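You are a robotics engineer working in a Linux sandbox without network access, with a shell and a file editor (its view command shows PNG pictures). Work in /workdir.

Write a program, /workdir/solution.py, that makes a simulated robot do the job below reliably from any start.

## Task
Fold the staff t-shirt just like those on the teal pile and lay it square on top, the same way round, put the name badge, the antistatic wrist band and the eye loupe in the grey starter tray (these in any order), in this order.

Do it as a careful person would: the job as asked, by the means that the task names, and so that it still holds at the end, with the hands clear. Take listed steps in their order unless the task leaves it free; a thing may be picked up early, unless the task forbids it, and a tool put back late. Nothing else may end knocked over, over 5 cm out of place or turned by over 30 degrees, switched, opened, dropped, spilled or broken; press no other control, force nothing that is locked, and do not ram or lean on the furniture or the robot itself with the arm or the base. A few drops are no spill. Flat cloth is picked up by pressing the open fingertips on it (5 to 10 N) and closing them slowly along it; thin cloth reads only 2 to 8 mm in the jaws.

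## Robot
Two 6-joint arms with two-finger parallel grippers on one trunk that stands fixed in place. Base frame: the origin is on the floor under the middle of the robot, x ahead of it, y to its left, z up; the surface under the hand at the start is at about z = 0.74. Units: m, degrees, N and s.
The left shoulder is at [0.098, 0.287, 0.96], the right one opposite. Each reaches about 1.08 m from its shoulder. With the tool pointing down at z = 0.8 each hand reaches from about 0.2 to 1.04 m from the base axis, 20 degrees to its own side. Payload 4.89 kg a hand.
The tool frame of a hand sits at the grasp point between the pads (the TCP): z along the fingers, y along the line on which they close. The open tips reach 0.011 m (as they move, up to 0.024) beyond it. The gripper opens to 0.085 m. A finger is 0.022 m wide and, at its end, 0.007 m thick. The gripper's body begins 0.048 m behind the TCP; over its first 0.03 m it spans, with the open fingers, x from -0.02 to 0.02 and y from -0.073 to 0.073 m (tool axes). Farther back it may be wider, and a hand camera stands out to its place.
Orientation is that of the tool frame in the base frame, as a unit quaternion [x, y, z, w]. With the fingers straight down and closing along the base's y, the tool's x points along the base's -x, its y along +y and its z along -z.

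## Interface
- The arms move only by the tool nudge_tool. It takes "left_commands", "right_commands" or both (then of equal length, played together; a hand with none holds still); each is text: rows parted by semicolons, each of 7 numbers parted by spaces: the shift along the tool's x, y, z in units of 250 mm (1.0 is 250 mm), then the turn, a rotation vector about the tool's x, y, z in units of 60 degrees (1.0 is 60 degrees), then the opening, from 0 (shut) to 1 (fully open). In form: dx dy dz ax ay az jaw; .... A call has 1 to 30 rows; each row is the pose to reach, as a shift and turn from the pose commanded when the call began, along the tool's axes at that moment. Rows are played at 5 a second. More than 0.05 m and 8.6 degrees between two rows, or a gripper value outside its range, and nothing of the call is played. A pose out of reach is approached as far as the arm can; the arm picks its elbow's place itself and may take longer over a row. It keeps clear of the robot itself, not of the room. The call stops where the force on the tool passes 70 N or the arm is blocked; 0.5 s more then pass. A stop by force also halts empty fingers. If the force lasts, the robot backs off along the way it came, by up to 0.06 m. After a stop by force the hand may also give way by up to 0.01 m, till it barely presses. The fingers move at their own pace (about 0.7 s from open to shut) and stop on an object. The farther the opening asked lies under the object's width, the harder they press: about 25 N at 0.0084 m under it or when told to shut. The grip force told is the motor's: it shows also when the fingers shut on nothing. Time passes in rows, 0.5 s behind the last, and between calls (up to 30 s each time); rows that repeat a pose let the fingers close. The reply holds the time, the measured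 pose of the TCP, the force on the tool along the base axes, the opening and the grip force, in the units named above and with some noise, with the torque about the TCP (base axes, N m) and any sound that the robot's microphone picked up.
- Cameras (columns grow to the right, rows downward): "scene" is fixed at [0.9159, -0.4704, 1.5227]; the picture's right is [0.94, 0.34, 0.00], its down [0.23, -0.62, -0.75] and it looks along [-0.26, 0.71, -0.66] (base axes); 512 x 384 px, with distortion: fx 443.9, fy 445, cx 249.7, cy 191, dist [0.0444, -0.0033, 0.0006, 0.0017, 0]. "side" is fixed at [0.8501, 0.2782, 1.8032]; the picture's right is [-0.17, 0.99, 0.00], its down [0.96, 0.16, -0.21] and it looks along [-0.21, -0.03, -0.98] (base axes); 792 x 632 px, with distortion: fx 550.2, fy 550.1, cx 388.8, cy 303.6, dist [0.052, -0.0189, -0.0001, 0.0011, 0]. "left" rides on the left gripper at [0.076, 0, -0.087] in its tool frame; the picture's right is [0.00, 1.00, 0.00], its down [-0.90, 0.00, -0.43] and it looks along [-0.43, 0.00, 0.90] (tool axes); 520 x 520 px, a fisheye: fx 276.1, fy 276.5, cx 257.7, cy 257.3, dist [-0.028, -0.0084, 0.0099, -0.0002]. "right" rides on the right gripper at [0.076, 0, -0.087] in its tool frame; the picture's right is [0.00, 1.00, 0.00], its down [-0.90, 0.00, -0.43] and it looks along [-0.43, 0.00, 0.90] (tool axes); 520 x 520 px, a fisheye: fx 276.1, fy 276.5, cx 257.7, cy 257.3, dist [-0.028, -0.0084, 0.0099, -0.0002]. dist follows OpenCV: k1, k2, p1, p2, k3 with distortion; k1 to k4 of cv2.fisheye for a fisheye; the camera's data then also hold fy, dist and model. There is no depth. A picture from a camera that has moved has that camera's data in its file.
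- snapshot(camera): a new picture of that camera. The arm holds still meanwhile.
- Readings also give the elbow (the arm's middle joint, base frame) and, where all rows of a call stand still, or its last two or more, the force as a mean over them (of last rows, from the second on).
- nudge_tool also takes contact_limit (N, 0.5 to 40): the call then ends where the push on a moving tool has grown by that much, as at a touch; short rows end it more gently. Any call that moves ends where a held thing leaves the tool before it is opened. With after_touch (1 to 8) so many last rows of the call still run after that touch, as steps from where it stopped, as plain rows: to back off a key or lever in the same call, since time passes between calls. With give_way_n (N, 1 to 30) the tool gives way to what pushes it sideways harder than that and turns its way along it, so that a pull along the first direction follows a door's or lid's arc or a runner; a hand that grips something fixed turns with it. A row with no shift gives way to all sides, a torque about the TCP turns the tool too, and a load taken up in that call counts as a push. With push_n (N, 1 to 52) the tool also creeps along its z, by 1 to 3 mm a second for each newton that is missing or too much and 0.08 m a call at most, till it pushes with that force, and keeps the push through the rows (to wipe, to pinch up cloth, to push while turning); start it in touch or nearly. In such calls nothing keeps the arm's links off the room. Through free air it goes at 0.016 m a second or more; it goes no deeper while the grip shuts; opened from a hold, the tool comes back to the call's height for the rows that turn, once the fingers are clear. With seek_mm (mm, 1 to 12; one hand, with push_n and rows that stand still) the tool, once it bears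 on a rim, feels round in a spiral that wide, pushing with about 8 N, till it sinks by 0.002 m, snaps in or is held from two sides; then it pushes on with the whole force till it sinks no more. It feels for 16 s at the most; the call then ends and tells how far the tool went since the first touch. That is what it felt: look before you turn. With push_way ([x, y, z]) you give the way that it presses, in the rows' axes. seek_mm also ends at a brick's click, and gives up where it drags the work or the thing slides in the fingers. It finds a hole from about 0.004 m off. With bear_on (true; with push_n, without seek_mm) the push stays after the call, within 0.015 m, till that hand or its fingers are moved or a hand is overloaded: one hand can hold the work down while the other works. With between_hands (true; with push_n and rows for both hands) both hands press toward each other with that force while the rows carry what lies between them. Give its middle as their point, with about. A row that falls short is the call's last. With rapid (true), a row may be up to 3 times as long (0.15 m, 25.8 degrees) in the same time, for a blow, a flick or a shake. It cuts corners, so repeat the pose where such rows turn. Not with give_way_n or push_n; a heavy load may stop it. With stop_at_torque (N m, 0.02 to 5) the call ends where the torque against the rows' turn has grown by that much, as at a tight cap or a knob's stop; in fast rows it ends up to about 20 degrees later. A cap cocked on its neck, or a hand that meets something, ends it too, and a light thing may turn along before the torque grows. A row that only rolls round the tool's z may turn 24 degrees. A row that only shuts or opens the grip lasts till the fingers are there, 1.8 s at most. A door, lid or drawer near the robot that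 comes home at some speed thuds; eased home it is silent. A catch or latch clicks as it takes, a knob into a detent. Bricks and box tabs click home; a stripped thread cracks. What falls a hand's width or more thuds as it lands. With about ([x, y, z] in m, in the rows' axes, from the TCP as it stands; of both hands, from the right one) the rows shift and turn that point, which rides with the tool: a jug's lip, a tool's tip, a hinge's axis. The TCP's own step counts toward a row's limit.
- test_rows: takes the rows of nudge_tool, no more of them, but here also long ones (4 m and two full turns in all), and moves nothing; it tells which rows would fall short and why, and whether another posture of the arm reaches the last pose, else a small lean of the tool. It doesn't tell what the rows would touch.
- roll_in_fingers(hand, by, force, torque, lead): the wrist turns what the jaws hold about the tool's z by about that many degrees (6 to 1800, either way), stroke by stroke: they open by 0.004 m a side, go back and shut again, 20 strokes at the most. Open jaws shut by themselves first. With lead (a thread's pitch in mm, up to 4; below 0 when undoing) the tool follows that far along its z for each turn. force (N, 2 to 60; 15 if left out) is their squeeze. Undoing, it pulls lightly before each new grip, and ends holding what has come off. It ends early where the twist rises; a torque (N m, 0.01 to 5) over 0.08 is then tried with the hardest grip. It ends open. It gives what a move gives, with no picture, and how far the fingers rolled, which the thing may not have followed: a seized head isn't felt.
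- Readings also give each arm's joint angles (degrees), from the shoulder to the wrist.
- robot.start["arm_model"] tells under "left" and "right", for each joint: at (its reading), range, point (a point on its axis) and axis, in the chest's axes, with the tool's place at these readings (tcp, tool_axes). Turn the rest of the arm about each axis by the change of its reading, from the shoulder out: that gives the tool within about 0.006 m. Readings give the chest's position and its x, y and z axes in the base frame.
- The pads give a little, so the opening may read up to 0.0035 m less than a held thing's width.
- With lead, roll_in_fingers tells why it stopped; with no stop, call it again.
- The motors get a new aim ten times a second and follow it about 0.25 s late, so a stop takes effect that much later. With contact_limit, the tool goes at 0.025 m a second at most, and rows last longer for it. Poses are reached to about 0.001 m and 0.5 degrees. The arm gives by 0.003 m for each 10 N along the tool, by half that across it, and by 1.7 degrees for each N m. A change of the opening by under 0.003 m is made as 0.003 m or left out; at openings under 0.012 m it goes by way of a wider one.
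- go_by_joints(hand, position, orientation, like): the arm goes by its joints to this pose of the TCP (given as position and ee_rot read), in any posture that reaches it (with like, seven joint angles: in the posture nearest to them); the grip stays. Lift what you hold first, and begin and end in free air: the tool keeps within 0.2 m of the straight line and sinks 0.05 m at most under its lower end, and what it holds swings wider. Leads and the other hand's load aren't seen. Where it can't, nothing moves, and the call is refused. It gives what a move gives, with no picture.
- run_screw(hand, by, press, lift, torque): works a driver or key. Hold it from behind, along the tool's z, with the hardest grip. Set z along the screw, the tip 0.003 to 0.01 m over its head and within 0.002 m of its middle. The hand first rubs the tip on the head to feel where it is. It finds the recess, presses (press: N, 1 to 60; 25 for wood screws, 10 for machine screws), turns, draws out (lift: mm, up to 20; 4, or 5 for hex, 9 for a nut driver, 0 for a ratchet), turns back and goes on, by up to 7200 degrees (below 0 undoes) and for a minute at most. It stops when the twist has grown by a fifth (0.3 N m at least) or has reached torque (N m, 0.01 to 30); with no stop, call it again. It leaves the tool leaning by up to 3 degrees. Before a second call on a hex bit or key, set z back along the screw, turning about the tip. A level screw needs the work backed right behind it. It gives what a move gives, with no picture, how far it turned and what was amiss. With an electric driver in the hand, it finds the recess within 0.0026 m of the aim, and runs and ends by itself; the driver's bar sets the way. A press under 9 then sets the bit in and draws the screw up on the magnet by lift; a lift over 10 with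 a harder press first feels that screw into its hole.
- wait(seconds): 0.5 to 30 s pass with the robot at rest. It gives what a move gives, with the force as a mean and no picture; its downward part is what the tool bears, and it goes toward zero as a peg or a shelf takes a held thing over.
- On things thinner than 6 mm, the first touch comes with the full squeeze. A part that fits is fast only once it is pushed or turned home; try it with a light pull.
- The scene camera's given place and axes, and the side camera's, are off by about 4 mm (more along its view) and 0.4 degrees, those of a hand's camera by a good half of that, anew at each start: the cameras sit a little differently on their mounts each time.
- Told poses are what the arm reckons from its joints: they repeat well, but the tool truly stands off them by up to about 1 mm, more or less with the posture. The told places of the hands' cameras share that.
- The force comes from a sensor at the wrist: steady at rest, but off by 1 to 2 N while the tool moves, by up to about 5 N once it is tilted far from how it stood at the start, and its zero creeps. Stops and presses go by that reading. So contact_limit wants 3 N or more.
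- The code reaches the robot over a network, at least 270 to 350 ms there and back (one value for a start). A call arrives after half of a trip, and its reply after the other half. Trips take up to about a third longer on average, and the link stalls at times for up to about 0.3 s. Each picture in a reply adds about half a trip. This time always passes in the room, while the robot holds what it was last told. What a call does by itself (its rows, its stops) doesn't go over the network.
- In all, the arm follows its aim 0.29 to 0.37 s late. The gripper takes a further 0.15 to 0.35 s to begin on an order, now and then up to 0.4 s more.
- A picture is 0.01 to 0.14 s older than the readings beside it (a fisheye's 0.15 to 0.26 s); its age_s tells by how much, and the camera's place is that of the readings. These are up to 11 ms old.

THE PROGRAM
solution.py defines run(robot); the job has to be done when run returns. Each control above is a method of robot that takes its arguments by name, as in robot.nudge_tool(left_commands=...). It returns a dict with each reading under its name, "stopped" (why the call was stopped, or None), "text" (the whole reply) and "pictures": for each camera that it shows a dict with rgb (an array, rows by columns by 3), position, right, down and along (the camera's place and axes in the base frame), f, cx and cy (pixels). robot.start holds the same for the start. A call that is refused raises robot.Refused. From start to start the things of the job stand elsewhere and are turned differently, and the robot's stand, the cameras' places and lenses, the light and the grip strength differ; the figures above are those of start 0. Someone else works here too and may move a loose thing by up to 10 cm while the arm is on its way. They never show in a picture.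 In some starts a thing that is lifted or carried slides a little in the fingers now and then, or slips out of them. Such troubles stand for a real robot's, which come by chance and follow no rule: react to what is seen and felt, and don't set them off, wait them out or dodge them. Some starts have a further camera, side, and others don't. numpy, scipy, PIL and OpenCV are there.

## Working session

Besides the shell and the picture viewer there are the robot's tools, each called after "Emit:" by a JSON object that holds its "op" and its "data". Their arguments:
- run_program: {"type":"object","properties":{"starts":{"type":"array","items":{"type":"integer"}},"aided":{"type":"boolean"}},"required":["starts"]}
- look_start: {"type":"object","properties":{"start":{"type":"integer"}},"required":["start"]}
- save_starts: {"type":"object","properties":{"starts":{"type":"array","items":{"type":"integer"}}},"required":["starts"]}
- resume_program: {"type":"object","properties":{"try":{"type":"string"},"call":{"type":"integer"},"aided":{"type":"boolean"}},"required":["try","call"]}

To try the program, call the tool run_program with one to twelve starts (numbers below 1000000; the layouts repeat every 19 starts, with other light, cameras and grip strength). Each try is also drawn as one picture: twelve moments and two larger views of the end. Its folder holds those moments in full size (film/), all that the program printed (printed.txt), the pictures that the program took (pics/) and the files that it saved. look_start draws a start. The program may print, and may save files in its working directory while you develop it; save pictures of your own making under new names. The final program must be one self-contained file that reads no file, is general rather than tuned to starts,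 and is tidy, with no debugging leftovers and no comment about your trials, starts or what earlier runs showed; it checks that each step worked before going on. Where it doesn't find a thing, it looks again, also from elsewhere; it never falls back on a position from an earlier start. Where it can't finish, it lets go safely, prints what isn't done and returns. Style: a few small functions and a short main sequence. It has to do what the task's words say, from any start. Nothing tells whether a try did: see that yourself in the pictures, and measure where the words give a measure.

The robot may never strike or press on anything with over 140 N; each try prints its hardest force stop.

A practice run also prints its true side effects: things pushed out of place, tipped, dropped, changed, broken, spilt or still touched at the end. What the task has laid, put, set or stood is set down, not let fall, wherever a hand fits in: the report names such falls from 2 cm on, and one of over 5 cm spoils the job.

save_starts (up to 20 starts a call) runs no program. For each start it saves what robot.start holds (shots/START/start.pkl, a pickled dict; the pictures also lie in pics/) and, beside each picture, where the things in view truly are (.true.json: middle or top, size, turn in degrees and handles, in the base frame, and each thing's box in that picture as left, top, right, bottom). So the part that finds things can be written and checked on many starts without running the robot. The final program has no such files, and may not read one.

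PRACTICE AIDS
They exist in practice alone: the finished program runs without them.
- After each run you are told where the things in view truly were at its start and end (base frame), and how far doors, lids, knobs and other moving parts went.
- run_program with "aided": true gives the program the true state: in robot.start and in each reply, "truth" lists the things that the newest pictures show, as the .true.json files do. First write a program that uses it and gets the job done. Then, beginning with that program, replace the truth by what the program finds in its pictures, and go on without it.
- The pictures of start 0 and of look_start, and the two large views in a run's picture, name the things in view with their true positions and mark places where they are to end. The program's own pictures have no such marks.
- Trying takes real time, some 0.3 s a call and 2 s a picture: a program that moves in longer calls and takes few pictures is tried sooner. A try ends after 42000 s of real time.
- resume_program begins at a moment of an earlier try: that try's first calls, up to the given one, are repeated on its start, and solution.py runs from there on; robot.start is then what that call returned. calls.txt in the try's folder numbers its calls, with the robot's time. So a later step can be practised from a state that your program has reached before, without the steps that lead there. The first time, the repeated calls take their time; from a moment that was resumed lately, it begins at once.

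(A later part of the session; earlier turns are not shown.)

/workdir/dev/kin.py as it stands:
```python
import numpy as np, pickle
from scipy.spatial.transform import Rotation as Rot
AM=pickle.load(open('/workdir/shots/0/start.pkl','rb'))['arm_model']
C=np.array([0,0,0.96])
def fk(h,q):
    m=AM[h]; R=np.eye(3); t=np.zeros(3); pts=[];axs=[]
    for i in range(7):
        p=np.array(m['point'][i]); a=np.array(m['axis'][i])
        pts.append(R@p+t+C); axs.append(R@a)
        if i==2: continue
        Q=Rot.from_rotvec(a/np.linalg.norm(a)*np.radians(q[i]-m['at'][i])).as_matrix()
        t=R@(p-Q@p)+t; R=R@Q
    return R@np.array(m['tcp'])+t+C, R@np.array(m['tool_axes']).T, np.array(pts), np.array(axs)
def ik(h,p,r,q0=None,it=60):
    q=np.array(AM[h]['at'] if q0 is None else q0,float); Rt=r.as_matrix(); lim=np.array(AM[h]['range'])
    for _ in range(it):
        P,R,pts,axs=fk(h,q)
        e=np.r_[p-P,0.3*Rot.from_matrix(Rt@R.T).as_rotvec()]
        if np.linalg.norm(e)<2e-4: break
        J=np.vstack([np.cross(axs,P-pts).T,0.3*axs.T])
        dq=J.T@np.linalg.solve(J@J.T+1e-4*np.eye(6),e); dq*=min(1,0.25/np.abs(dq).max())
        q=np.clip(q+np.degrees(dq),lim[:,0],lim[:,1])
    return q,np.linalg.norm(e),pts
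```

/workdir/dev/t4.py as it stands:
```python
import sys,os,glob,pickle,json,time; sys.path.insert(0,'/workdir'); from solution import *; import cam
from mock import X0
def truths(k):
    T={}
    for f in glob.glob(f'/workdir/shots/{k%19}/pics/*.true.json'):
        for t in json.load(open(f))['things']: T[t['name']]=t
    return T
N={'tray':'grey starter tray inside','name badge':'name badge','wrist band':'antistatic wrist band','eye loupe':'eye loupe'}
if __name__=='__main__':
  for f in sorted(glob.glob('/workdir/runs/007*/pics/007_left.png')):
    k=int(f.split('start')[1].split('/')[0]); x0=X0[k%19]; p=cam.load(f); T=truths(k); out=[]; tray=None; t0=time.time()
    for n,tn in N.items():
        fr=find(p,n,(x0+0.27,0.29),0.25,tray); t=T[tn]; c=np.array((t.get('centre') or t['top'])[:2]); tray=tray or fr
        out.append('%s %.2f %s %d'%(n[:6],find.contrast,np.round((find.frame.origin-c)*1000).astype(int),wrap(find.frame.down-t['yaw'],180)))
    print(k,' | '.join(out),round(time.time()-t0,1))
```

View /tmp/m1.jpg

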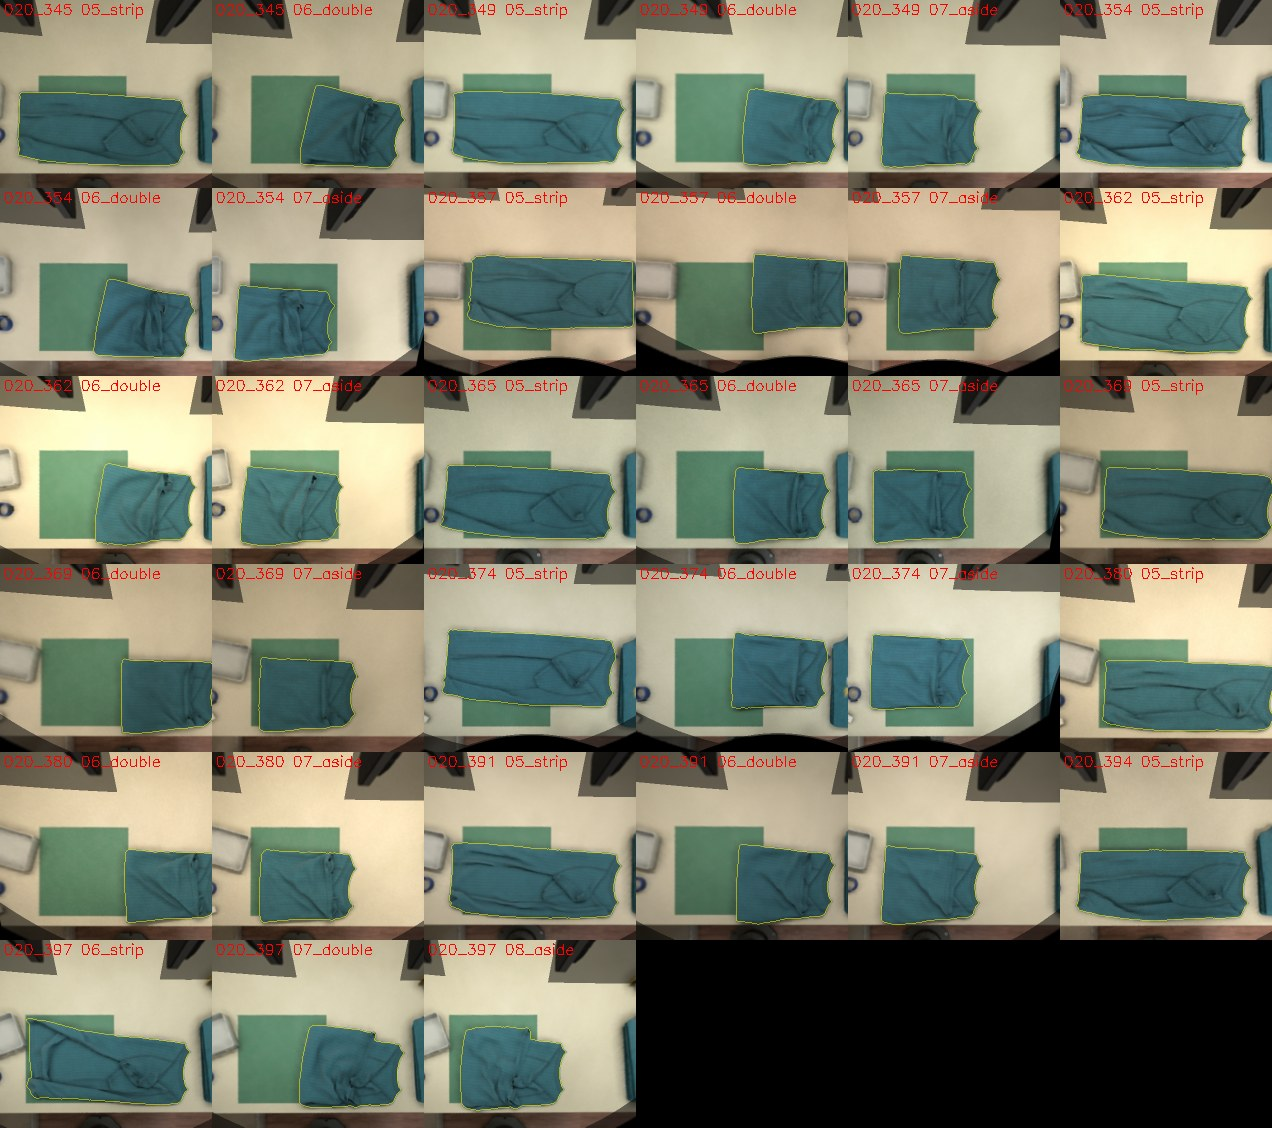

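View /tmp/m2.jpg

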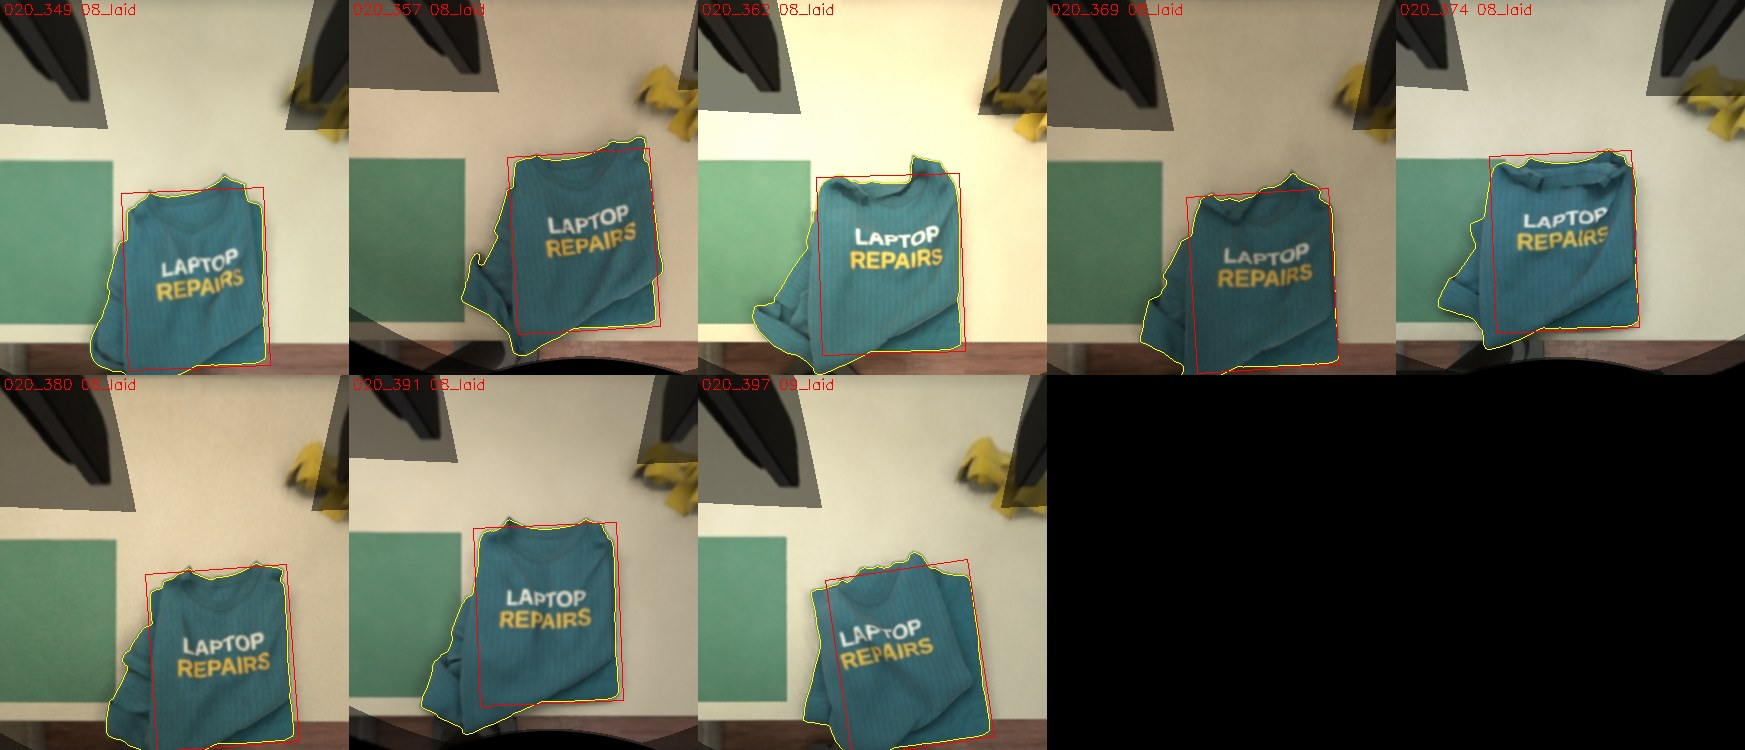

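```bash
cd /workdir && cat src/c_see.py
```

```text
# ---------------------------------------------------------------- seeing

def project(picture, points):
    """Pixels of base-frame points in a hand camera's fisheye picture."""
    d = points - picture['position']
    x, y, z = d @ picture['right'], d @ picture['down'], d @ picture['along']
    r = np.hypot(x, y) + 1e-9
    t = np.arctan2(r, z)
    scale = t * np.polyval([*picture['dist'][::-1], 1], t * t) / r
    return picture['cx'] + picture['f'] * x * scale, picture['cy'] + picture['fy'] * y * scale


class View:
    """A picture laid on a level plane: rows run along x and columns along y."""

    def __init__(self, picture, height=0.004, low=(0.1, -1.0), high=(1.35, 0.62), cell=CELL):
        self.picture, self.low, self.cell = picture, np.array(low), cell
        self.xy = np.stack(np.meshgrid(*[np.arange(a, b, cell) for a, b in zip(low, high)], indexing='ij'), -1)
        u, v = project(picture, np.dstack([self.xy, np.full(self.xy.shape[:2], TABLE + height)]))
        rgb = cv2.GaussianBlur(picture['rgb'].astype(np.float32), (0, 0), 0.6)
        self.rgb = cv2.remap(rgb, u.astype(np.float32), v.astype(np.float32), cv2.INTER_LINEAR) + 2
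        du, dv = (u - picture['cx']) / picture['f'], (v - picture['cy']) / picture['fy']
        self.seen = (np.hypot(du, dv) < 1.02) & (u > 2) & (u < rgb.shape[1] - 3) & (v > 2) \
            & ((dv < 0.1) | (dv < 0.45) & (np.abs(du) < 0.3))
        self.tone = self.rgb / bench_colour(picture)

    def index(self, xy):
        return np.moveaxis((np.asarray(xy) - self.low) / self.cell, -1, 0)

    def sample(self, image, xy):
        return ndimage.map_coordinates(image.astype(np.float32), self.index(xy), order=1, mode='nearest')

    def teal(self):
        red, green, blue = np.moveaxis(self.tone, -1, 0)
        return self.seen & (blue > 1.3 * red) & (blue > 1.04 * green) & (blue < 1.6 * green) & (green > 1.12 * red)

    def cloth(self, without=None):
        """The largest teal patch, with its print and its folds' shadows filled in."""
        mask = self.teal() if without is None else self.teal() & ~without
        mask = ndimage.binary_fill_holes(morph(mask, cv2.MORPH_CLOSE, 2))
        return largest(morph(mask, cv2.MORPH_OPEN, 2))

    def lettering(self, cloth):
        """Points of the white and of the yellow line of the print."""
        red, _, blue = np.moveaxis(self.tone, -1, 0)
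        inside = morph(cloth, cv2.MORPH_ERODE, 5)
        bright = inside & (red > 1.9 * np.median(red[cloth]))
        return self.xy[bright & (blue > 0.95 * red)], self.xy[bright & (blue < 0.75 * red)]


def bench_colour(picture):
    """The colour of the bright, unclipped, cream parts of a picture: its white balance and exposure."""
    rgb = cv2.blur(picture['rgb'], (5, 5))[::4, ::4].reshape(-1, 3).astype(float) + 2
    red, green, blue = rgb.T
    cream = (rgb.max(1) < 252) & (red > 0.85 * green) & (red < 1.22 * green) & (blue < 0.97 * green) & (green > 60)
    if cream.sum() < 50:
        return np.array([200.0, 190.0, 160.0])
    return np.median(rgb[cream & (green >= np.median(green[cream]))], axis=0)


def morph(mask, operation, radius):
    disc = cv2.getStructuringElement(cv2.MORPH_ELLIPSE, (2 * radius + 1,) * 2)
    return cv2.morphologyEx(mask.astype(np.uint8), operation, disc) > 0


def largest(mask):
    labels, count = ndimage.label(mask)
    return labels == 1 + np.argmax(np.bincount(labels.ravel())[1:]) if count else mask


def depth_inside(view, mask):
    """Signed distance to a mask's outline, positive inside."""
    return (ndimage.distance_transform_edt(mask) - ndimage.distance_transform_edt(~mask) - (mask - 0.5)) * view.cell


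class Frame:
    """Where a shirt lies: the point between its collar's tips, and the heading from there to its hem."""

    def __init__(self, origin, down):
        self.origin, self.down = np.array(origin, float), down
        self.axes = np.array([ray(down - 90), ray(down)])

    def world(self, uv):
        return self.origin + np.asarray(uv) @ self.axes

    def local(self, xy):
        return (np.asarray(xy) - self.origin) @ self.axes.T


def mirrored(corners):
    return [(-u, v) for u, v in corners[::-1]]


def match_outline(view, cloth, blind, corners, guess, shift, turn, unseen=0.008):
    """Fit a stretch of the shirt's outline to the cloth's; returns its Frame and the mean miss."""
    points, depths = [], []
    for a, b in zip(np.array(corners[:-1]), np.array(corners[1:])):
        inward = unit([a[1] - b[1], b[0] - a[0]])
        for t in np.linspace(0, 1, int(np.linalg.norm(b - a) / 0.012) + 3)[1:-1]:
            points += [a + (b - a) * t + inward * depth for depth in (-0.008, 0.008)]
            depths += [-0.008, 0.008]
    middle = np.mean(points, axis=0)
    points, depth = np.array(points) - middle, np.where(blind, np.nan, depth_inside(view, cloth))
    centre, down, step = guess.world(middle), guess.down, 0.012
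    while step > 0.0005:
        grid = np.arange(-shift, shift + 1e-6, step)
        centres = centre + np.stack(np.meshgrid(grid, grid), -1).reshape(-1, 1, 2)
        trials = []
        for angle in down + np.arange(-turn, turn + 1e-6, step * 250):
            rows, columns = np.rint(view.index(centres + Frame((0, 0), angle).world(points))).astype(int)
            found = depth[rows.clip(0, depth.shape[0] - 1), columns.clip(0, depth.shape[1] - 1)]
            miss = np.nan_to_num(np.minimum(np.abs(found - depths), 0.02), nan=unseen).mean(1)
            trials.append((miss.min(), angle, *centres[miss.argmin(), 0]))
        miss, down, *centre = min(trials)
        shift, turn, step = step, step * 250, step / 3
    return Frame(centre - Frame((0, 0), down).world(middle), down), miss


def front_edge(view):
    """The x at which the bench top begins."""
    red, green, _ = np.moveaxis(view.tone, -1, 0)
    top = view.seen & (green > 0.6) & (red < 1.15 * green) | view.teal()
    share = (top - 0.5 * view.seen)[:, np.abs(view.xy[0, :, 1]) < 0.4].sum(1)
    return view.xy[np.convolve(share, [1] * 12 + [-1] * 12, 'same').argmax(), 0, 0]


def lobe(view, cloth, allowed):
    """A spot just inside the cloth's most protruding part, and the heading across that part."""
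    bulk = depth_inside(view, cloth) > 0.7 * depth_inside(view, cloth).max()
    out = ndimage.distance_transform_edt(~bulk) * cloth * allowed
    if not out.any():
        raise Trouble('the shirt is not to be seen')
    return tip_of(view, cloth, view.xy[np.unravel_index(out.argmax(), out.shape)])


def cuff_of(view, cloth, blind):
    """The tip of a sleeve that lies open, if there is one."""
    if cloth.sum() * view.cell ** 2 < 0.1:
        return None
    guess = Frame(view.xy[cloth].mean(0), 0)
    fitted = [(*match_outline(view, cloth, blind, corners, guess, 0.42, 180, 0.02), side)
              for corners, side in ((SLEEVE, 1), (mirrored(SLEEVE), -1))]
    shirt, miss, side = min(fitted, key=lambda fit: fit[1])
    note('sleeve', miss); cuff_of.miss = miss, shirt.world(SLEEVE if side > 0 else mirrored(SLEEVE))  # DBG
    return tip_of(view, cloth, shirt.world((side * (CUFF_TOP[0] + 0.03), CUFF_TOP[1]))) if miss < 0.0085 else None


def tip_of(view, cloth, toward):
    """A spot just inside the end of the cloth that is nearest to a place, and the heading across that end."""
    points = view.xy[cloth]
    if not len(points):
        raise Trouble('the shirt is not to be seen')
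    end = points[np.linalg.norm(points - toward, axis=1).argmin()]
    inward = unit(points[np.linalg.norm(points - end, axis=1) < 0.05].mean(0) - end)
    return end + 0.018 * inward, heading(inward) + 90


def rough_pile(view, without=False):
    """The teal patch that shows the most print."""
    teal = view.teal() & ~np.asarray(without)
    labels, _ = ndimage.label(morph(ndimage.binary_fill_holes(morph(teal, cv2.MORPH_CLOSE, 2)), cv2.MORPH_OPEN, 4))
    patches = [labels == i for i in np.nonzero(np.bincount(labels.ravel()) * view.cell ** 2 > 0.03)[0] if i]
    if not any(all(map(len, view.lettering(patch))) for patch in patches):
        raise Trouble('the pile is not to be seen')
    return max(patches, key=lambda patch: len(view.lettering(patch)[0]))


def edge(frame, points, axis, sign, span):
    """Where cloth ends along one axis of a frame (the top end if sign is 1), at both ends of a span of the other."""
    local, stations = frame.local(points), np.linspace(*span, 15)
    ends = [(s, sign * np.max(sign * local[close, axis]))
            for s in stations if (close := np.abs(local[:, 1 - axis] - s) < 0.004).any()]
    if len(ends) < 8:
        raise Trouble('an edge of the shirt is not where it should be')
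    slope, offset, *_ = stats.theilslopes(*np.transpose(ends)[::-1], method='joint')
    return offset + slope * np.array(span)


class Pile:
    """The pile's top: its height, its size and a Frame at its middle that points from collar to fold."""

    def __init__(self, *pictures):
        sight = []
        for picture in pictures:
            view = View(picture, 0.04)
            middle = above(np.vstack(view.lettering(rough_pile(view))).mean(0), 0.04)
            way = unit(middle - picture['position'])
            sight.append((np.eye(3) - np.outer(way, way), middle))
        self.height = np.linalg.solve(sum(m for m, _ in sight), sum(m @ p for m, p in sight))[2] - TABLE
        self.size = self.locate(View(pictures[-1], self.height - 0.005))

    def locate(self, view, without=False):
        """Take the pile's Frame from this view; returns the size of its outline."""
        mask = rough_pile(view, without)
        white, yellow = (points.mean(0) for points in view.lettering(mask))
        centre, _, angle = cv2.minAreaRect(view.xy[mask].astype(np.float32))
        self.frame = Frame(centre, angle + 90 * round((heading(yellow - white) - angle) / 90))
        return np.ptp(self.frame.local(view.xy[mask]), axis=0)

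    def covers(self, xy, margin):
        return (np.abs(self.frame.local(xy)) < self.size / 2 + margin).all(-1)
```

```bash
cd /workdir && cat dev/sheet.py && cat dev/m1.py && for s in 345 349 354 357 362 365 369 374 380 391; do echo == $s; grep -v "^pinch\|^again" runs/020_start$s/printed.txt | head -14; done
```

```text
import sys,glob,cv2,numpy as np
# sheet.py run tags cols [scale] [y_left y_right]: crops of the saved top views, one per start and tag
run,tags,cols=sys.argv[1],sys.argv[2].split(','),int(sys.argv[3]); sc=float(sys.argv[4]) if len(sys.argv)>4 else 1
yl,yr=(float(sys.argv[5]),float(sys.argv[6])) if len(sys.argv)>6 else (0.35,-0.85)
X0=[.425,.425,.225,.425,.325,.475,.475,.475,.475,.425,.425,.325,.525,.225,.475,.225,.425,.425,.375]
ims=[]
for d in sorted(sum([glob.glob(f'/workdir/runs/{r}*') for r in run.split(',')],[])):
    k=int(d.split('start')[1].split('_')[0]); x0=X0[k%19]
    for f in sorted(sum([glob.glob(d+f'/v*_{t}.png') for t in tags],[])):
        im=cv2.imread(f); r=int((1.35-x0-0.7)/0.002); im=im[r:r+375,int((0.62-yl)/0.002):int((0.62-yr)/0.002)]
        im=cv2.resize(im,None,fx=sc,fy=sc,interpolation=cv2.INTER_AREA if sc<1 else cv2.INTER_CUBIC); cv2.putText(im,d.split('/')[-1].replace('start','')+' '+f.split('/')[-1][1:-4],(3,14),0,0.5,(0,0,255),1); ims.append(im)
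while len(ims)%cols: ims.append(ims[0]*0)
cv2.imwrite('/tmp/m.jpg',np.vstack([np.hstack(ims[i:i+cols]) for i in range(0,len(ims),cols)]),[1,88])
"""Dry run of the shirt's motions with made-up sightings; with --rec writes src/x8.py, which has the robot test the paths."""
import sys,os; sys.path.insert(0,'/workdir'); import solution as S, numpy as np, cam, inspect
from mock import Mock,X0
from t4 import truths,N
os.makedirs('/tmp/mock',exist_ok=True); os.chdir('/tmp/mock'); S.QUIET=True; S.show=lambda *a,**k:None; S.report=lambda a,p:S.survey(a,p.frame.origin+[0.02,0],0.38)
S.log=lambda *a:print('    ',*[np.round(x,3) if not isinstance(x,str) else x for x in a]) if a[0] in('x',) else None
PY={1:-.619,2:-.596,10:-.617,13:-.618,15:-.605,16:-.627,17:-.564,18:-.534}
sp=S.slide_pile; play=S.Arms.play; REC=[]
def rec(a,paths,**o):
    who=[f.function for f in inspect.stack()[1:6] if f.function not in('go','rec','slide','<lambda>')][:2]
    n=len(next(iter(paths.values()))); idx=np.unique(np.linspace(0,n-1,min(n,12)).astype(int))
    if who[0]!='press':
        out={}
        for h in S.SIDE:
            P=[(a.place(h),a.rot(h))]+[paths[h][i][:2] if h in paths else (a.place(h),a.rot(h)) for i in idx]
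            out[h]=[np.round([*(p-r.apply([0,0,S.TIP])),*r.as_quat()],3).tolist() for p,r in P]
        REC.append((k,'/'.join(who),out))
    return play(a,paths,**o)
S.Arms.play=rec
for k in [int(a) for a in sys.argv[1:] if a[0]!='-']:
    k%=19; m=Mock(k,'--rec' in sys.argv); x0=m.x0; T=truths(k); own=T['teal staff t-shirt']['own_corners']; st={}
    S.front_edge=lambda v:x0
    S.find=lambda p,n,*a,**kw:S.Frame((T[N[n]].get('centre') or T[N[n]]['top'])[:2],T[N[n]]['yaw']%180)
    S.lobe=lambda v,c,a:(np.array(own[2][:2]),145)
    S.cuff_of=lambda *a:None
    def tip(v,c,t):
        if t[1]==9: return np.array([min(x0+0.25,0.66),0.03]),10
        f=st['flat']; return (f.world((0.338,0.192)),f.down) if f.local(t)[1]<0.4 else (f.world((0.222,0.68)),f.down+45)
    S.tip_of=tip
    def mo(v,c,b,p,g,s,t): st['n']=st.get('n',0)+1; st['flat']=g; return g,0
    S.match_outline=mo
    S.View.cloth=lambda s,w=None:np.ones(s.seen.shape,bool)
    S.View.lettering=lambda s,c:[np.zeros((100*(st['n']%2),2))]*2
    S.rough_pile=lambda v:np.linalg.norm(v.xy-[x0+.23,-.63],axis=-1)<.1
    def init(s,*p): s.height=0.039; s.frame=S.Frame((x0+.226,PY.get(k,-.634)),181); s.size=np.array([.283,.353])
    S.Pile.__init__=init
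    def slide(a,p,g): st['goal']=g; sp(a,p,g)
    S.slide_pile=slide
    def locate(s,v,w): s.frame=S.Frame(st['goal'],181)
    S.Pile.locate=locate
    S.edge=lambda f,p,ax,sg,span:np.array([1,1])*sg*(0.143 if p is not None else 0.135 if ax==0 else st['len']/2)
    def fo(s,v,c,g):
        st['len']=0.36 if 'len' in st else 0.692
        s.frame=g; s.points=None; s.widths=np.array([.27,.27]); s.length=st['len']; s.skew=s.sticking=0
    S.Folded.__init__=fo
    S.V.update(eval(os.environ.get('VAR','{}')))
    print('== start',k,x0); S.run(m); print('time',round(m.t),'calls',m.n)
if '--rec' in sys.argv:
    open('/workdir/src/x8.py','w').write('REC = '+repr(REC)+'''
import re, os
def run(robot):
    s = robot.start
    part = 0
    for k, who, out in REC:
        c = {}
        for h, P in out.items():
            back = Rotation.from_quat(s[h + '_ee_rot']).inv()
            c[h + '_commands'] = '; '.join(' '.join('%.4f' % v for v in [*back.apply(np.array(p[:3]) - s[h + '_position']) / 0.25, *(back * Rotation.from_quat(p[3:])).as_rotvec(degrees=True) / 60, 0.5]) for p in P)
        try:
            t = robot.test_rows(**c)['text']
        except robot.Refused as e:
            t = 'REFUSED short ' + str(e)
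        open('trace.txt', 'a').write(repr((k, who, t, out['left'][-1][:3], out['right'][-1][:3])) + '\\n')
''')
    print(len(REC))
== 345
bench 0.428 0.225 [0.65, -0.634] [0.288, 0.36] 0.027 lack -0.0
diagonal 0.005 763
flat 0.004 87 crease [-0.132, -0.149]
strip 87 w [0.272, 0.28] l 0.66 skew 0.004 out 0.011
double 82 w [0.263, 0.324] l 0.378 skew -0.022 out 0.016
TROUBLE the left hand holds no cloth
== 349
bench 0.484 0.185 [0.706, -0.636] [0.284, 0.356] 0.036 lack 0.036
slid [-0.001, 0.006] 180.0
diagonal 0.005 887
flat 0.004 89 crease [-0.146, -0.158]
strip 88 w [0.261, 0.286] l 0.669 skew -0.001 out 0.01
double 87 w [0.256, 0.309] l 0.37 skew -0.007 out 0.013
aside 91 w [0.271, 0.297] l 0.381 skew -0.015 out 0.01
slid [0.011, -0.0] 182.2
laid over [-0.005, 0.025] [0.075, 0.036] print [0.0, 0.014] 7
slid [-0.013, 0.011] 178.8
== 354
bench 0.528 0.225 [0.753, -0.634] [0.288, 0.358] 0.03 lack -0.0
diagonal 0.005 710
flat 0.004 88 crease [-0.125, -0.152]
strip 87 w [0.264, 0.283] l 0.666 skew -0.005 out 0.013
double 82 w [0.251, 0.308] l 0.368 skew -0.016 out 0.015
aside 91 w [0.255, 0.303] l 0.384 skew -0.019 out 0.015
slid [0.009, 0.016] 181.3
slid [0.009, 0.016] 181.6
slid [0.009, 0.017] 181.3
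TROUBLE the pile does not slide
== 357
bench 0.244 0.119 [0.446, -0.606] [0.284, 0.356] 0.034 lack 0.132
slid [-0.001, 0.004] 181.5
diagonal 0.006 898
flat 0.005 89 crease [-0.133, -0.15]
strip 89 w [0.27, 0.284] l 0.652 skew -0.012 out 0.011
double 90 w [0.261, 0.313] l 0.37 skew -0.007 out 0.015
aside 90 w [0.266, 0.306] l 0.394 skew -0.008 out 0.015
slid [-0.004, 0.0] 183.6
laid over [0.012, 0.024] [0.11, 0.042] print [-0.008, 0.002] 7
slid [-0.014, 0.013] 184.7
== 362
bench 0.434 0.201 [0.642, -0.621] [0.286, 0.356] 0.036 lack 0.036
slid [0.001, 0.004] 180.0
diagonal 0.004 806
flat 0.004 89 crease [-0.154, -0.149]
strip 86 w [0.275, 0.288] l 0.667 skew 0.015 out 0.009
double 88 w [0.26, 0.328] l 0.378 skew -0.028 out 0.018
aside 90 w [0.268, 0.321] l 0.39 skew -0.03 out 0.015
slid [0.0, 0.001] 181.9
laid over [-0.002, 0.036] [0.137, 0.037] print [-0.006, -0.011] 0
slid [-0.0, 0.019] 181.6
slid [-0.001, 0.017] 181.1
slid [0.001, 0.017] 181.1
TROUBLE the pile does not slide
== 365
bench 0.334 0.225 [0.553, -0.635] [0.282, 0.354] 0.032 lack -0.004
diagonal 0.004 903
flat 0.004 85 crease [-0.131, -0.16]
strip 87 w [0.272, 0.273] l 0.666 skew -0.011 out 0.012
double 90 w [0.257, 0.298] l 0.374 skew -0.004 out 0.014
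aside 91 w [0.265, 0.288] l 0.383 skew -0.004 out 0.013
slid [-0.006, 0.016] 181.3
slid [-0.008, 0.016] 181.3
slid [-0.008, 0.016] 181.4
TROUBLE the pile does not slide
== 369
bench 0.482 0.13 [0.705, -0.636] [0.284, 0.354] 0.032 lack 0.091
slid [-0.001, 0.003] 181.2
diagonal 0.005 877
flat 0.005 87 crease [-0.135, -0.159]
strip 88 w [0.266, 0.274] l 0.669 skew -0.008 out 0.009
double 92 w [0.26, 0.295] l 0.377 skew -0.009 out 0.015
aside 91 w [0.262, 0.296] l 0.383 skew -0.008 out 0.012
slid [0.008, 0.013] 183.6
laid over [0.006, 0.034] [0.11, 0.022] print [0.001, -0.009] -1
slid [-0.001, 0.02] 183.4
slid [-0.001, 0.017] 183.4
slid [-0.001, 0.016] 184.9
TROUBLE the pile does not slide
== 374
bench 0.244 0.225 [0.448, -0.618] [0.285, 0.354] 0.034 lack 0.014
diagonal 0.006 863
flat 0.005 87 crease [-0.141, -0.153]
strip 86 w [0.281, 0.276] l 0.669 skew -0.007 out 0.009
double 88 w [0.268, 0.298] l 0.376 skew 0.001 out 0.012
aside 89 w [0.273, 0.298] l 0.387 skew -0.007 out 0.01
slid [-0.006, 0.014] 182.4
laid over [0.006, 0.003] [0.114, 0.032] print [0.01, -0.006] 3
slid [-0.022, 0.012] 180.0
== 380
bench 0.428 0.127 [0.649, -0.636] [0.284, 0.354] 0.04 lack 0.094
slid [-0.001, 0.002] 181.3
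diagonal 0.005 926
flat 0.006 88 crease [-0.136, -0.155]
strip 89 w [0.264, 0.276] l 0.679 skew -0.008 out 0.01
double 91 w [0.256, 0.286] l 0.367 skew 0.002 out 0.01
aside 90 w [0.263, 0.282] l 0.373 skew -0.006 out 0.01
slid [0.01, -0.008] 184.0
laid over [-0.007, 0.007] [0.099, 0.035] print [0.002, 0.016] 1
slid [-0.019, 0.02] 183.3
TROUBLE stopped in row 4 (right hand): the held thing left the tool; the commanded pose is now the measured one
== 391
bench 0.332 0.182 [0.552, -0.635] [0.286, 0.356] 0.033 lack 0.041
slid [0.0, 0.007] 180.0
diagonal 0.006 928
flat 0.005 89 crease [-0.143, -0.143]
strip 87 w [0.266, 0.287] l 0.662 skew 0.0 out 0.009
double 90 w [0.255, 0.32] l 0.379 skew -0.008 out 0.017
aside 90 w [0.261, 0.314] l 0.384 skew -0.018 out 0.015
slid [-0.006, -0.001] 182.5
laid over [-0.006, 0.016] [0.119, 0.054] print [0.01, 0.008] -2
slid [-0.01, 0.029] -172.9
slid [-0.006, 0.024] -171.6
slid [-0.004, 0.023] -171.0
TROUBLE the pile does not slide
```

```bash
cd /workdir && python3 - <<'E'
import cv2,glob,numpy as np
rows=[]
for s in (354,362,349,391):
    ims=[]
    for tag in ('flat','strip','double'):
        f=sorted(glob.glob(f'runs/020_start{s}/v*_{tag}.png'))[-1]
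        im=cv2.imread(f)
        # rows: x from 1.35 down to .1 ; cols: y from .62 to -1
        r0,r1=int((1.35-0.98)/.002),int((1.35-0.36)/.002)
        c0,c1=int((0.62-0.28)/.002),int((0.62+0.55)/.002)
        im=im[r0:r1,c0:c1].astype(np.float32)
        im=np.clip((im-20)*1.5,0,255).astype(np.uint8)
        ims.append(cv2.resize(im,None,fx=1.3,fy=1.3,interpolation=cv2.INTER_CUBIC))
    rows.append(np.hstack(ims))
cv2.imwrite('/tmp/m.jpg',np.vstack(rows))
E
```

```text
(no output)
```

View /tmp/m.jpg

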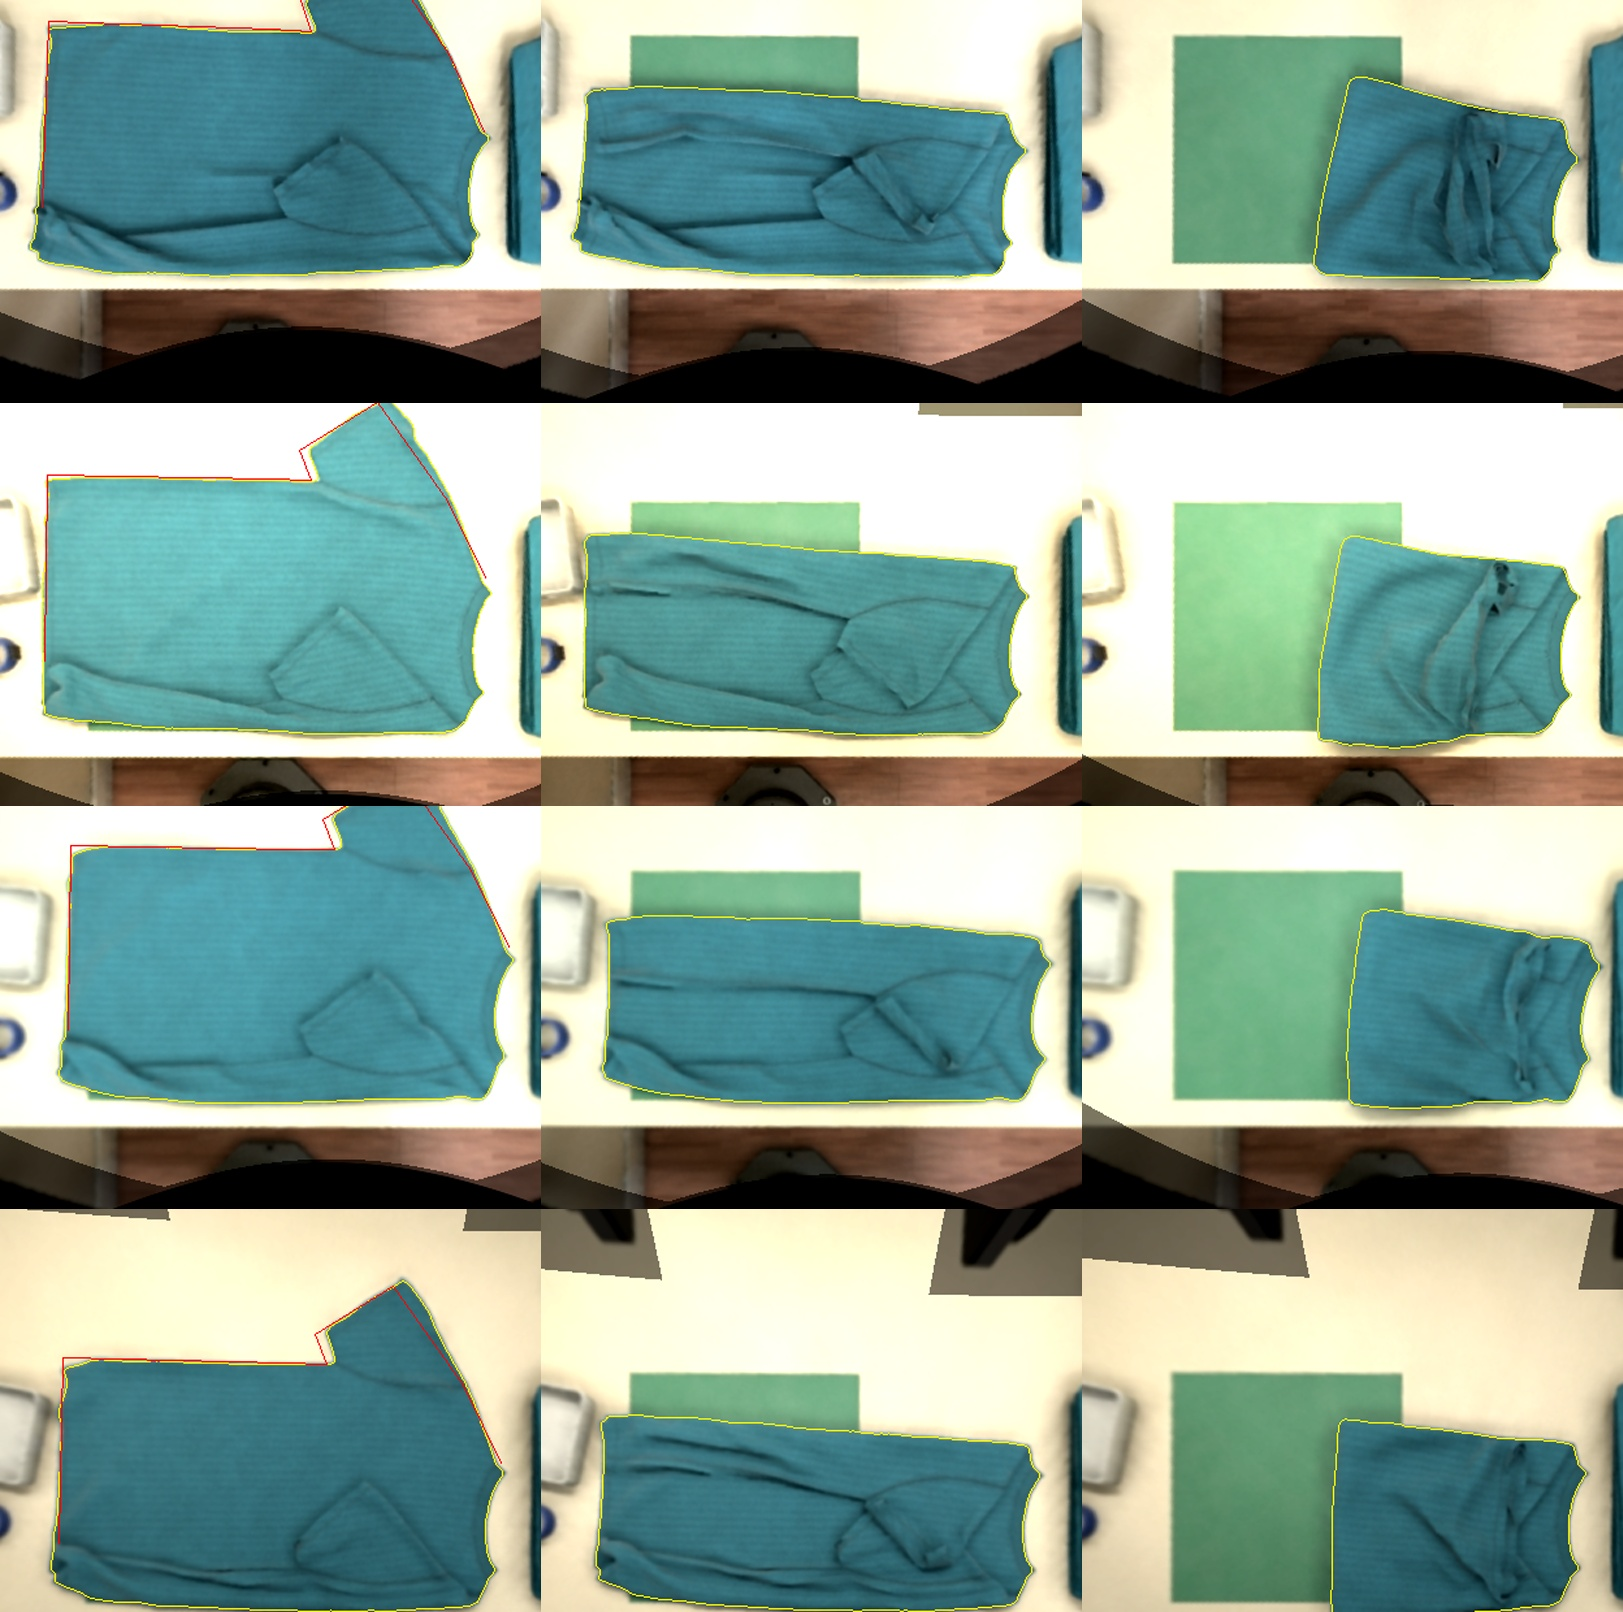

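```bash
cd /workdir && for s in 354 362 380; do echo == $s; grep "pinch\|again" runs/020_start$s/printed.txt | tr '\n' ';'; echo; done; grep -n "own\|^#" runs/020_start380/trace.txt | tail -22 | cut -c1-230; cat dev/mock.py | head -60; cat dev/paths.py; cat dev/pair.py | head -50
```

```text
== 354
pinch 4.4;pinch 5.2;pinch 4.7;pinch 4.7 3.1;pinch 5.2 6.0;pinch 5.7 6.8;
== 362
pinch 6.0;pinch 6.4;pinch 5.6;pinch 4.0 3.2;pinch 5.6 3.2;pinch 6.4 4.8;pinch 3.6 3.6;
== 380
pinch 4.0;pinch 4.3;pinch 4.0;pinch 4.3 4.0;pinch 3.7 3.1;pinch 6.8 6.8;pinch 5.3 6.5;
82:        own [[0.556, -0.497, 0.749], [0.671, -0.474, 0.749], [0.53, -0.441, 0.758], [0.66, -0.371, 0.747]] neck [0.593, -0.546, 0.742] open 0.28 top 0.784
84:        own [[0.551, -0.197, 0.748], [0.667, -0.177, 0.749], [0.527, -0.141, 0.758], [0.657, -0.074, 0.747]] neck [0.588, -0.248, 0.742] open 0.27 top 0.784
86:        own [[0.547, -0.193, 0.749], [0.667, -0.177, 0.749], [0.524, -0.136, 0.759], [0.657, -0.074, 0.747]] neck [0.587, -0.247, 0.742] open 0.29 top 0.784
88:        own [[0.547, -0.193, 0.749], [0.667, -0.177, 0.749], [0.524, -0.136, 0.759], [0.657, -0.074, 0.747]] neck [0.587, -0.247, 0.742] open 0.29 top 0.784
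90:        own [[0.547, -0.193, 0.749], [0.667, -0.177, 0.749], [0.524, -0.136, 0.759], [0.657, -0.074, 0.747]] neck [0.587, -0.247, 0.742] open 0.29 top 0.784
92:        own [[0.547, -0.193, 0.749], [0.667, -0.177, 0.749], [0.524, -0.136, 0.759], [0.657, -0.074, 0.747]] neck [0.587, -0.247, 0.742] open 0.29 top 0.784
94:        own [[0.547, -0.193, 0.749], [0.667, -0.177, 0.749], [0.524, -0.136, 0.759], [0.657, -0.074, 0.747]] neck [0.587, -0.247, 0.742] open 0.29 top 0.784
96:        own [[0.547, -0.193, 0.749], [0.667, -0.177, 0.749], [0.524, -0.136, 0.759], [0.657, -0.074, 0.747]] neck [0.587, -0.247, 0.742] open 0.29 top 0.784
98:        own [[0.547, -0.193, 0.749], [0.667, -0.177, 0.749], [0.524, -0.136, 0.759], [0.657, -0.074, 0.747]] neck [0.587, -0.247, 0.742] open 0.29 top 0.784
100:        own [[0.549, -0.204, 0.751], [0.668, -0.188, 0.749], [0.524, -0.151, 0.76], [0.655, -0.086, 0.747]] neck [0.586, -0.243, 0.749] open 0.26 top 0.783
102:        own [[0.521, -0.123, 0.742], [0.612, -0.15, 0.741], [0.528, -0.27, 0.98], [0.461, -0.214, 0.948]] neck [0.45, -0.287, 1.164] open 0.2 top 1.184
104:        own [[0.469, -0.265, 0.741], [0.576, -0.235, 0.753], [0.419, -0.481, 0.985], [0.405, -0.411, 0.953]] neck [0.356, -0.456, 1.169] open 0.22 top 1.187
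106:        own [[0.468, -0.265, 0.741], [0.575, -0.238, 0.75], [0.558, -0.462, 0.78], [0.515, -0.426, 0.788]] neck [0.678, -0.434, 0.82] open 0.29 top 0.842
108:        own [[0.468, -0.265, 0.741], [0.575, -0.238, 0.75], [0.558, -0.462, 0.78], [0.515, -0.426, 0.788]] neck [0.725, -0.439, 0.784] open 0.32 top 0.821
110:        own [[0.468, -0.265, 0.741], [0.575, -0.238, 0.75], [0.558, -0.462, 0.78], [0.515, -0.426, 0.788]] neck [0.725, -0.439, 0.784] open 0.32 top 0.821
112:        own [[0.468, -0.265, 0.741], [0.575, -0.238, 0.75], [0.558, -0.462, 0.78], [0.515, -0.426, 0.788]] neck [0.725, -0.439, 0.784] open 0.32 top 0.821
114:        own [[0.538, -0.426, 0.741], [0.628, -0.374, 0.752], [0.619, -0.6, 0.78], [0.576, -0.564, 0.788]] neck [0.785, -0.577, 0.784] open 0.31 top 0.821
116:        own [[0.564, -0.482, 0.741], [0.653, -0.429, 0.752], [0.644, -0.655, 0.78], [0.601, -0.619, 0.788]] neck [0.811, -0.633, 0.784] open 0.31 top 0.821
118:        own [[0.556, -0.464, 0.741], [0.659, -0.424, 0.752], [0.644, -0.655, 0.78], [0.601, -0.619, 0.788]] neck [0.811, -0.633, 0.784] open 0.32 top 0.821
120:        own [[0.556, -0.464, 0.741], [0.659, -0.424, 0.752], [0.644, -0.655, 0.78], [0.601, -0.619, 0.788]] neck [0.811, -0.633, 0.784] open 0.32 top 0.821
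122:        own [[0.571, -0.499, 0.741], [0.66, -0.428, 0.752], [0.647, -0.659, 0.78], [0.603, -0.624, 0.788]] neck [0.813, -0.636, 0.784] open 0.3 top 0.821
124:        own [[0.565, -0.483, 0.741], [0.661, -0.427, 0.752], [0.647, -0.659, 0.78], [0.603, -0.624, 0.788]] neck [0.813, -0.636, 0.784] open 0.32 top 0.821
"""Kinematic stand-in for the robot: checks reach and room clearance of a program's motions."""
import numpy as np, pickle, json, glob, sys
from scipy.spatial.transform import Rotation as Rot
from kin import fk, ik
X0=[.425,.425,.225,.425,.325,.475,.475,.475,.475,.425,.425,.325,.525,.225,.475,.225,.425,.425,.375]
def segdist(a,b,c,d):
    t=np.linspace(0,1,8)[:,None]; return np.linalg.norm((a+(b-a)*t)[:,None]-(c+(d-c)*t)[None],axis=-1).min()
class Mock:
    class Refused(Exception): pass
    def __init__(s,k,quiet=False):
        s.start=pickle.load(open(f'/workdir/shots/{k}/start.pkl','rb')); s.x0=X0[k%19]; s.wall=0.57+(0.05 if k in(17,18) else 0)
        T={}
        for f in glob.glob(f'/workdir/shots/{k}/pics/*.true.json'):
            for t in json.load(open(f))['things']: T[t['name']]=t
        s.start['truth']=list(T.values())
        s.q={h:np.array(s.start[h+'_joint angles']) for h in('left','right')}; s.jaw={'left':1,'right':1}; s.t=0; s.n=0; s.quiet=quiet
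    def reply(s):
        r=dict(s.start); r['pictures']={}; r['time_s']=s.t; r['text']=''
        for h in s.q:
            P,R,pts,_=fk(h,s.q[h]); r[h+'_position']=P.round(4).tolist(); r[h+'_ee_rot']=Rot.from_matrix(R).as_quat().tolist(); r[h+'_joint angles']=s.q[h].tolist(); r[h+'_grip_width']=max(0.004,0.085*s.jaw[h]); r[h+'_elbow']=pts[3].tolist()
        return r
    def chain(s,h):
        P,R,pts,_=fk(h,s.q[h]); return np.array([pts[3],pts[4],pts[5],pts[6],P-R[:,2]*0.06]),P+R@[0.076,0,-0.087],P
    def nudge_tool(s,left_commands=None,right_commands=None,**kw):
        s.n+=1
        rows={h:np.array([[float(v) for v in r.split()] for r in c.split(';')]) for h,c in(('left',left_commands),('right',right_commands)) if c}
        base={h:fk(h,s.q[h])[:2] for h in rows}; n=len(next(iter(rows.values()))); assert n<=30 and all(len(v)==n for v in rows.values())
        k=3 if kw.get('rapid') else 1
        for h,v in rows.items():
            w=np.vstack([np.zeros(7),v]); assert np.linalg.norm(np.diff(w[:,:3],axis=0),axis=1).max()*0.25<=0.05*k+1e-6,'row too long'
            r=Rot.from_rotvec(w[:,3:6]*60,degrees=True); assert np.degrees((r[:-1].inv()*r[1:]).magnitude()).max()<=8.6*k,'turn too long'
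        bad={}
        def note(key,v,lim):
            if v<lim: bad[key]=min(bad.get(key,9),round(float(v),3))
        for i in range(n):
            for h,v in rows.items():
                P,R=base[h]; p=P+R@(v[i,:3]*0.25); r=Rot.from_matrix(R)*Rot.from_rotvec(v[i,3:6]*60,degrees=True)
                q,e,_=ik(h,p,r,s.q[h],it=25); note(h+' jump',-np.abs(q-s.q[h]).max(),-25*k); s.q[h]=q; s.jaw[h]=v[i,6]; note(h+' reach',-e,-0.003)
                c,cam,P=s.chain(h)
                note(h+' wall',s.wall-c[:,1].max()-0.06,0.01)
                note(h+' table',min([c[j,2]-0.74-0.05 for j in range(4) if c[j,0]>s.x0-0.05]+[cam[2]-0.76 if cam[0]>s.x0-0.02 else 1]),0.005)
                note(h+' shelf',min(np.hypot(max(s.x0+0.5-x,0),max(1.46-z,z-1.54,0))-0.06 for x,y,z in np.vstack([c,P])),0.02)
                note(h+' trunk',min(np.hypot(max(x-0.16,0),max(z-0.96,0.85-z,0))-0.05 for x,y,z in np.vstack([c[1:],P])),0.01)
                note(h+' wrist sing',abs(np.sin(np.radians(q[5]))),0.17)
            a,b=s.chain('left')[0],s.chain('right')[0]
            note('arms',min(segdist(a[u],a[u+1],b[w],b[w+1]) for u in range(4) for w in range(4))-0.12,0.02)
        s.t+=n*0.2+0.9
        if bad and not s.quiet: print('  !! call',s.n,bad,{h:fk(h,s.q[h])[0].round(2).tolist() for h in rows})
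        s.bad=bad
        return s.reply()
    def wait(s,seconds): s.t+=seconds; return s.reply()
    def snapshot(s,camera): s.n+=1; s.t+=0.4; return {'pictures':{camera:s.start['pictures'].get(camera)},'stopped':None}
if __name__=='__main__':
    import os; sys.path.insert(0,'/workdir'); import solution; os.makedirs('/tmp/mock',exist_ok=True); os.chdir('/tmp/mock')
    solution.QUIET=True
    for k in sys.argv[1:]:
        m=Mock(int(k)); print('== start',k,'x0',m.x0); solution.run(m); print('time',round(m.t),'calls',m.n)
import sys,glob,re
R=[eval(l) for f in glob.glob(f'/workdir/runs/{sys.argv[1]}_start*/trace.txt') for l in open(f)]
for r in sorted(R,key=lambda r:(r[1],r[0])):
    if r[2]!='every row is in reach':
        print(r[0],r[1],' | '.join(re.sub(r' would fall short: row|\(\d is at the shoulder\)|; (no|another).*|short by | m and.*| hand','',l) for l in r[2].split('\n'))[:150],r[3],r[4])
print(len(R))
import sys,glob,re,numpy as np; sys.path.insert(0,'/workdir/dev')
from kin import fk,ik,Rot,AM
RAD=np.array([.06,.055,.055,.042,.042,.042,.045,.03])
def caps(h,q):
    P,R,pts,ax=fk(h,q); off=pts[1]-pts[0]; e2=pts[3]+off*0.95
    return np.array([(pts[0],pts[1]),(pts[1],e2),(e2,pts[3]),(pts[3],pts[4]),(pts[4],pts[5]),(pts[5],pts[6]),(pts[6],P-R[:,2]*0.06),(P+R@[0.076,0,-0.087],P+R@[0.04,0,-0.11])])
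def gap(ql,qr):
    t=np.linspace(0,1,14)[None,:,None]
    a,b=[c[:,:1]+(c[:,1:]-c[:,:1])*t for c in(caps('left',ql),caps('right',qr))]
    d=np.linalg.norm(a[:,None,:,None]-b[None,:,None],axis=-1).min((2,3))-RAD[:,None]-RAD[None]
    return d.min(),np.unravel_index(d.argmin(),d.shape)
def solve(h,p,r,q=None):
    if q is None:
        q=np.array(AM[h]['at'],float); P0,R0,_,_=fk(h,q); r0=Rot.from_matrix(R0); d=(r0.inv()*r).as_rotvec()
        for t in (0.25,0.5,0.75): q,e,_=ik(h,P0+(np.array(p)-P0)*t,r0*Rot.from_rotvec(d*t),q,25)
    return ik(h,np.array(p),r,q,25)[0]
if __name__=='__main__':
    exec(open('/workdir/src/x8.py').readline()); rows=[]
    for k,who,out in REC:
        q={h:None for h in out}; G=[]
        for i in range(len(out['left'])):
            for h in out: q[h]=solve(h,out[h][i][:3],Rot.from_quat(out[h][i][3:]),q[h])
            G.append((*gap(q['left'],q['right']),out['left'][i][:3],out['right'][i][:3]))
        g=min(G); rows.append((round(g[0],3),tuple(map(int,g[1])),k,who,g[2],g[3]))
    for r in sorted(rows)[:int(sys.argv[1])]: print(*r)
```

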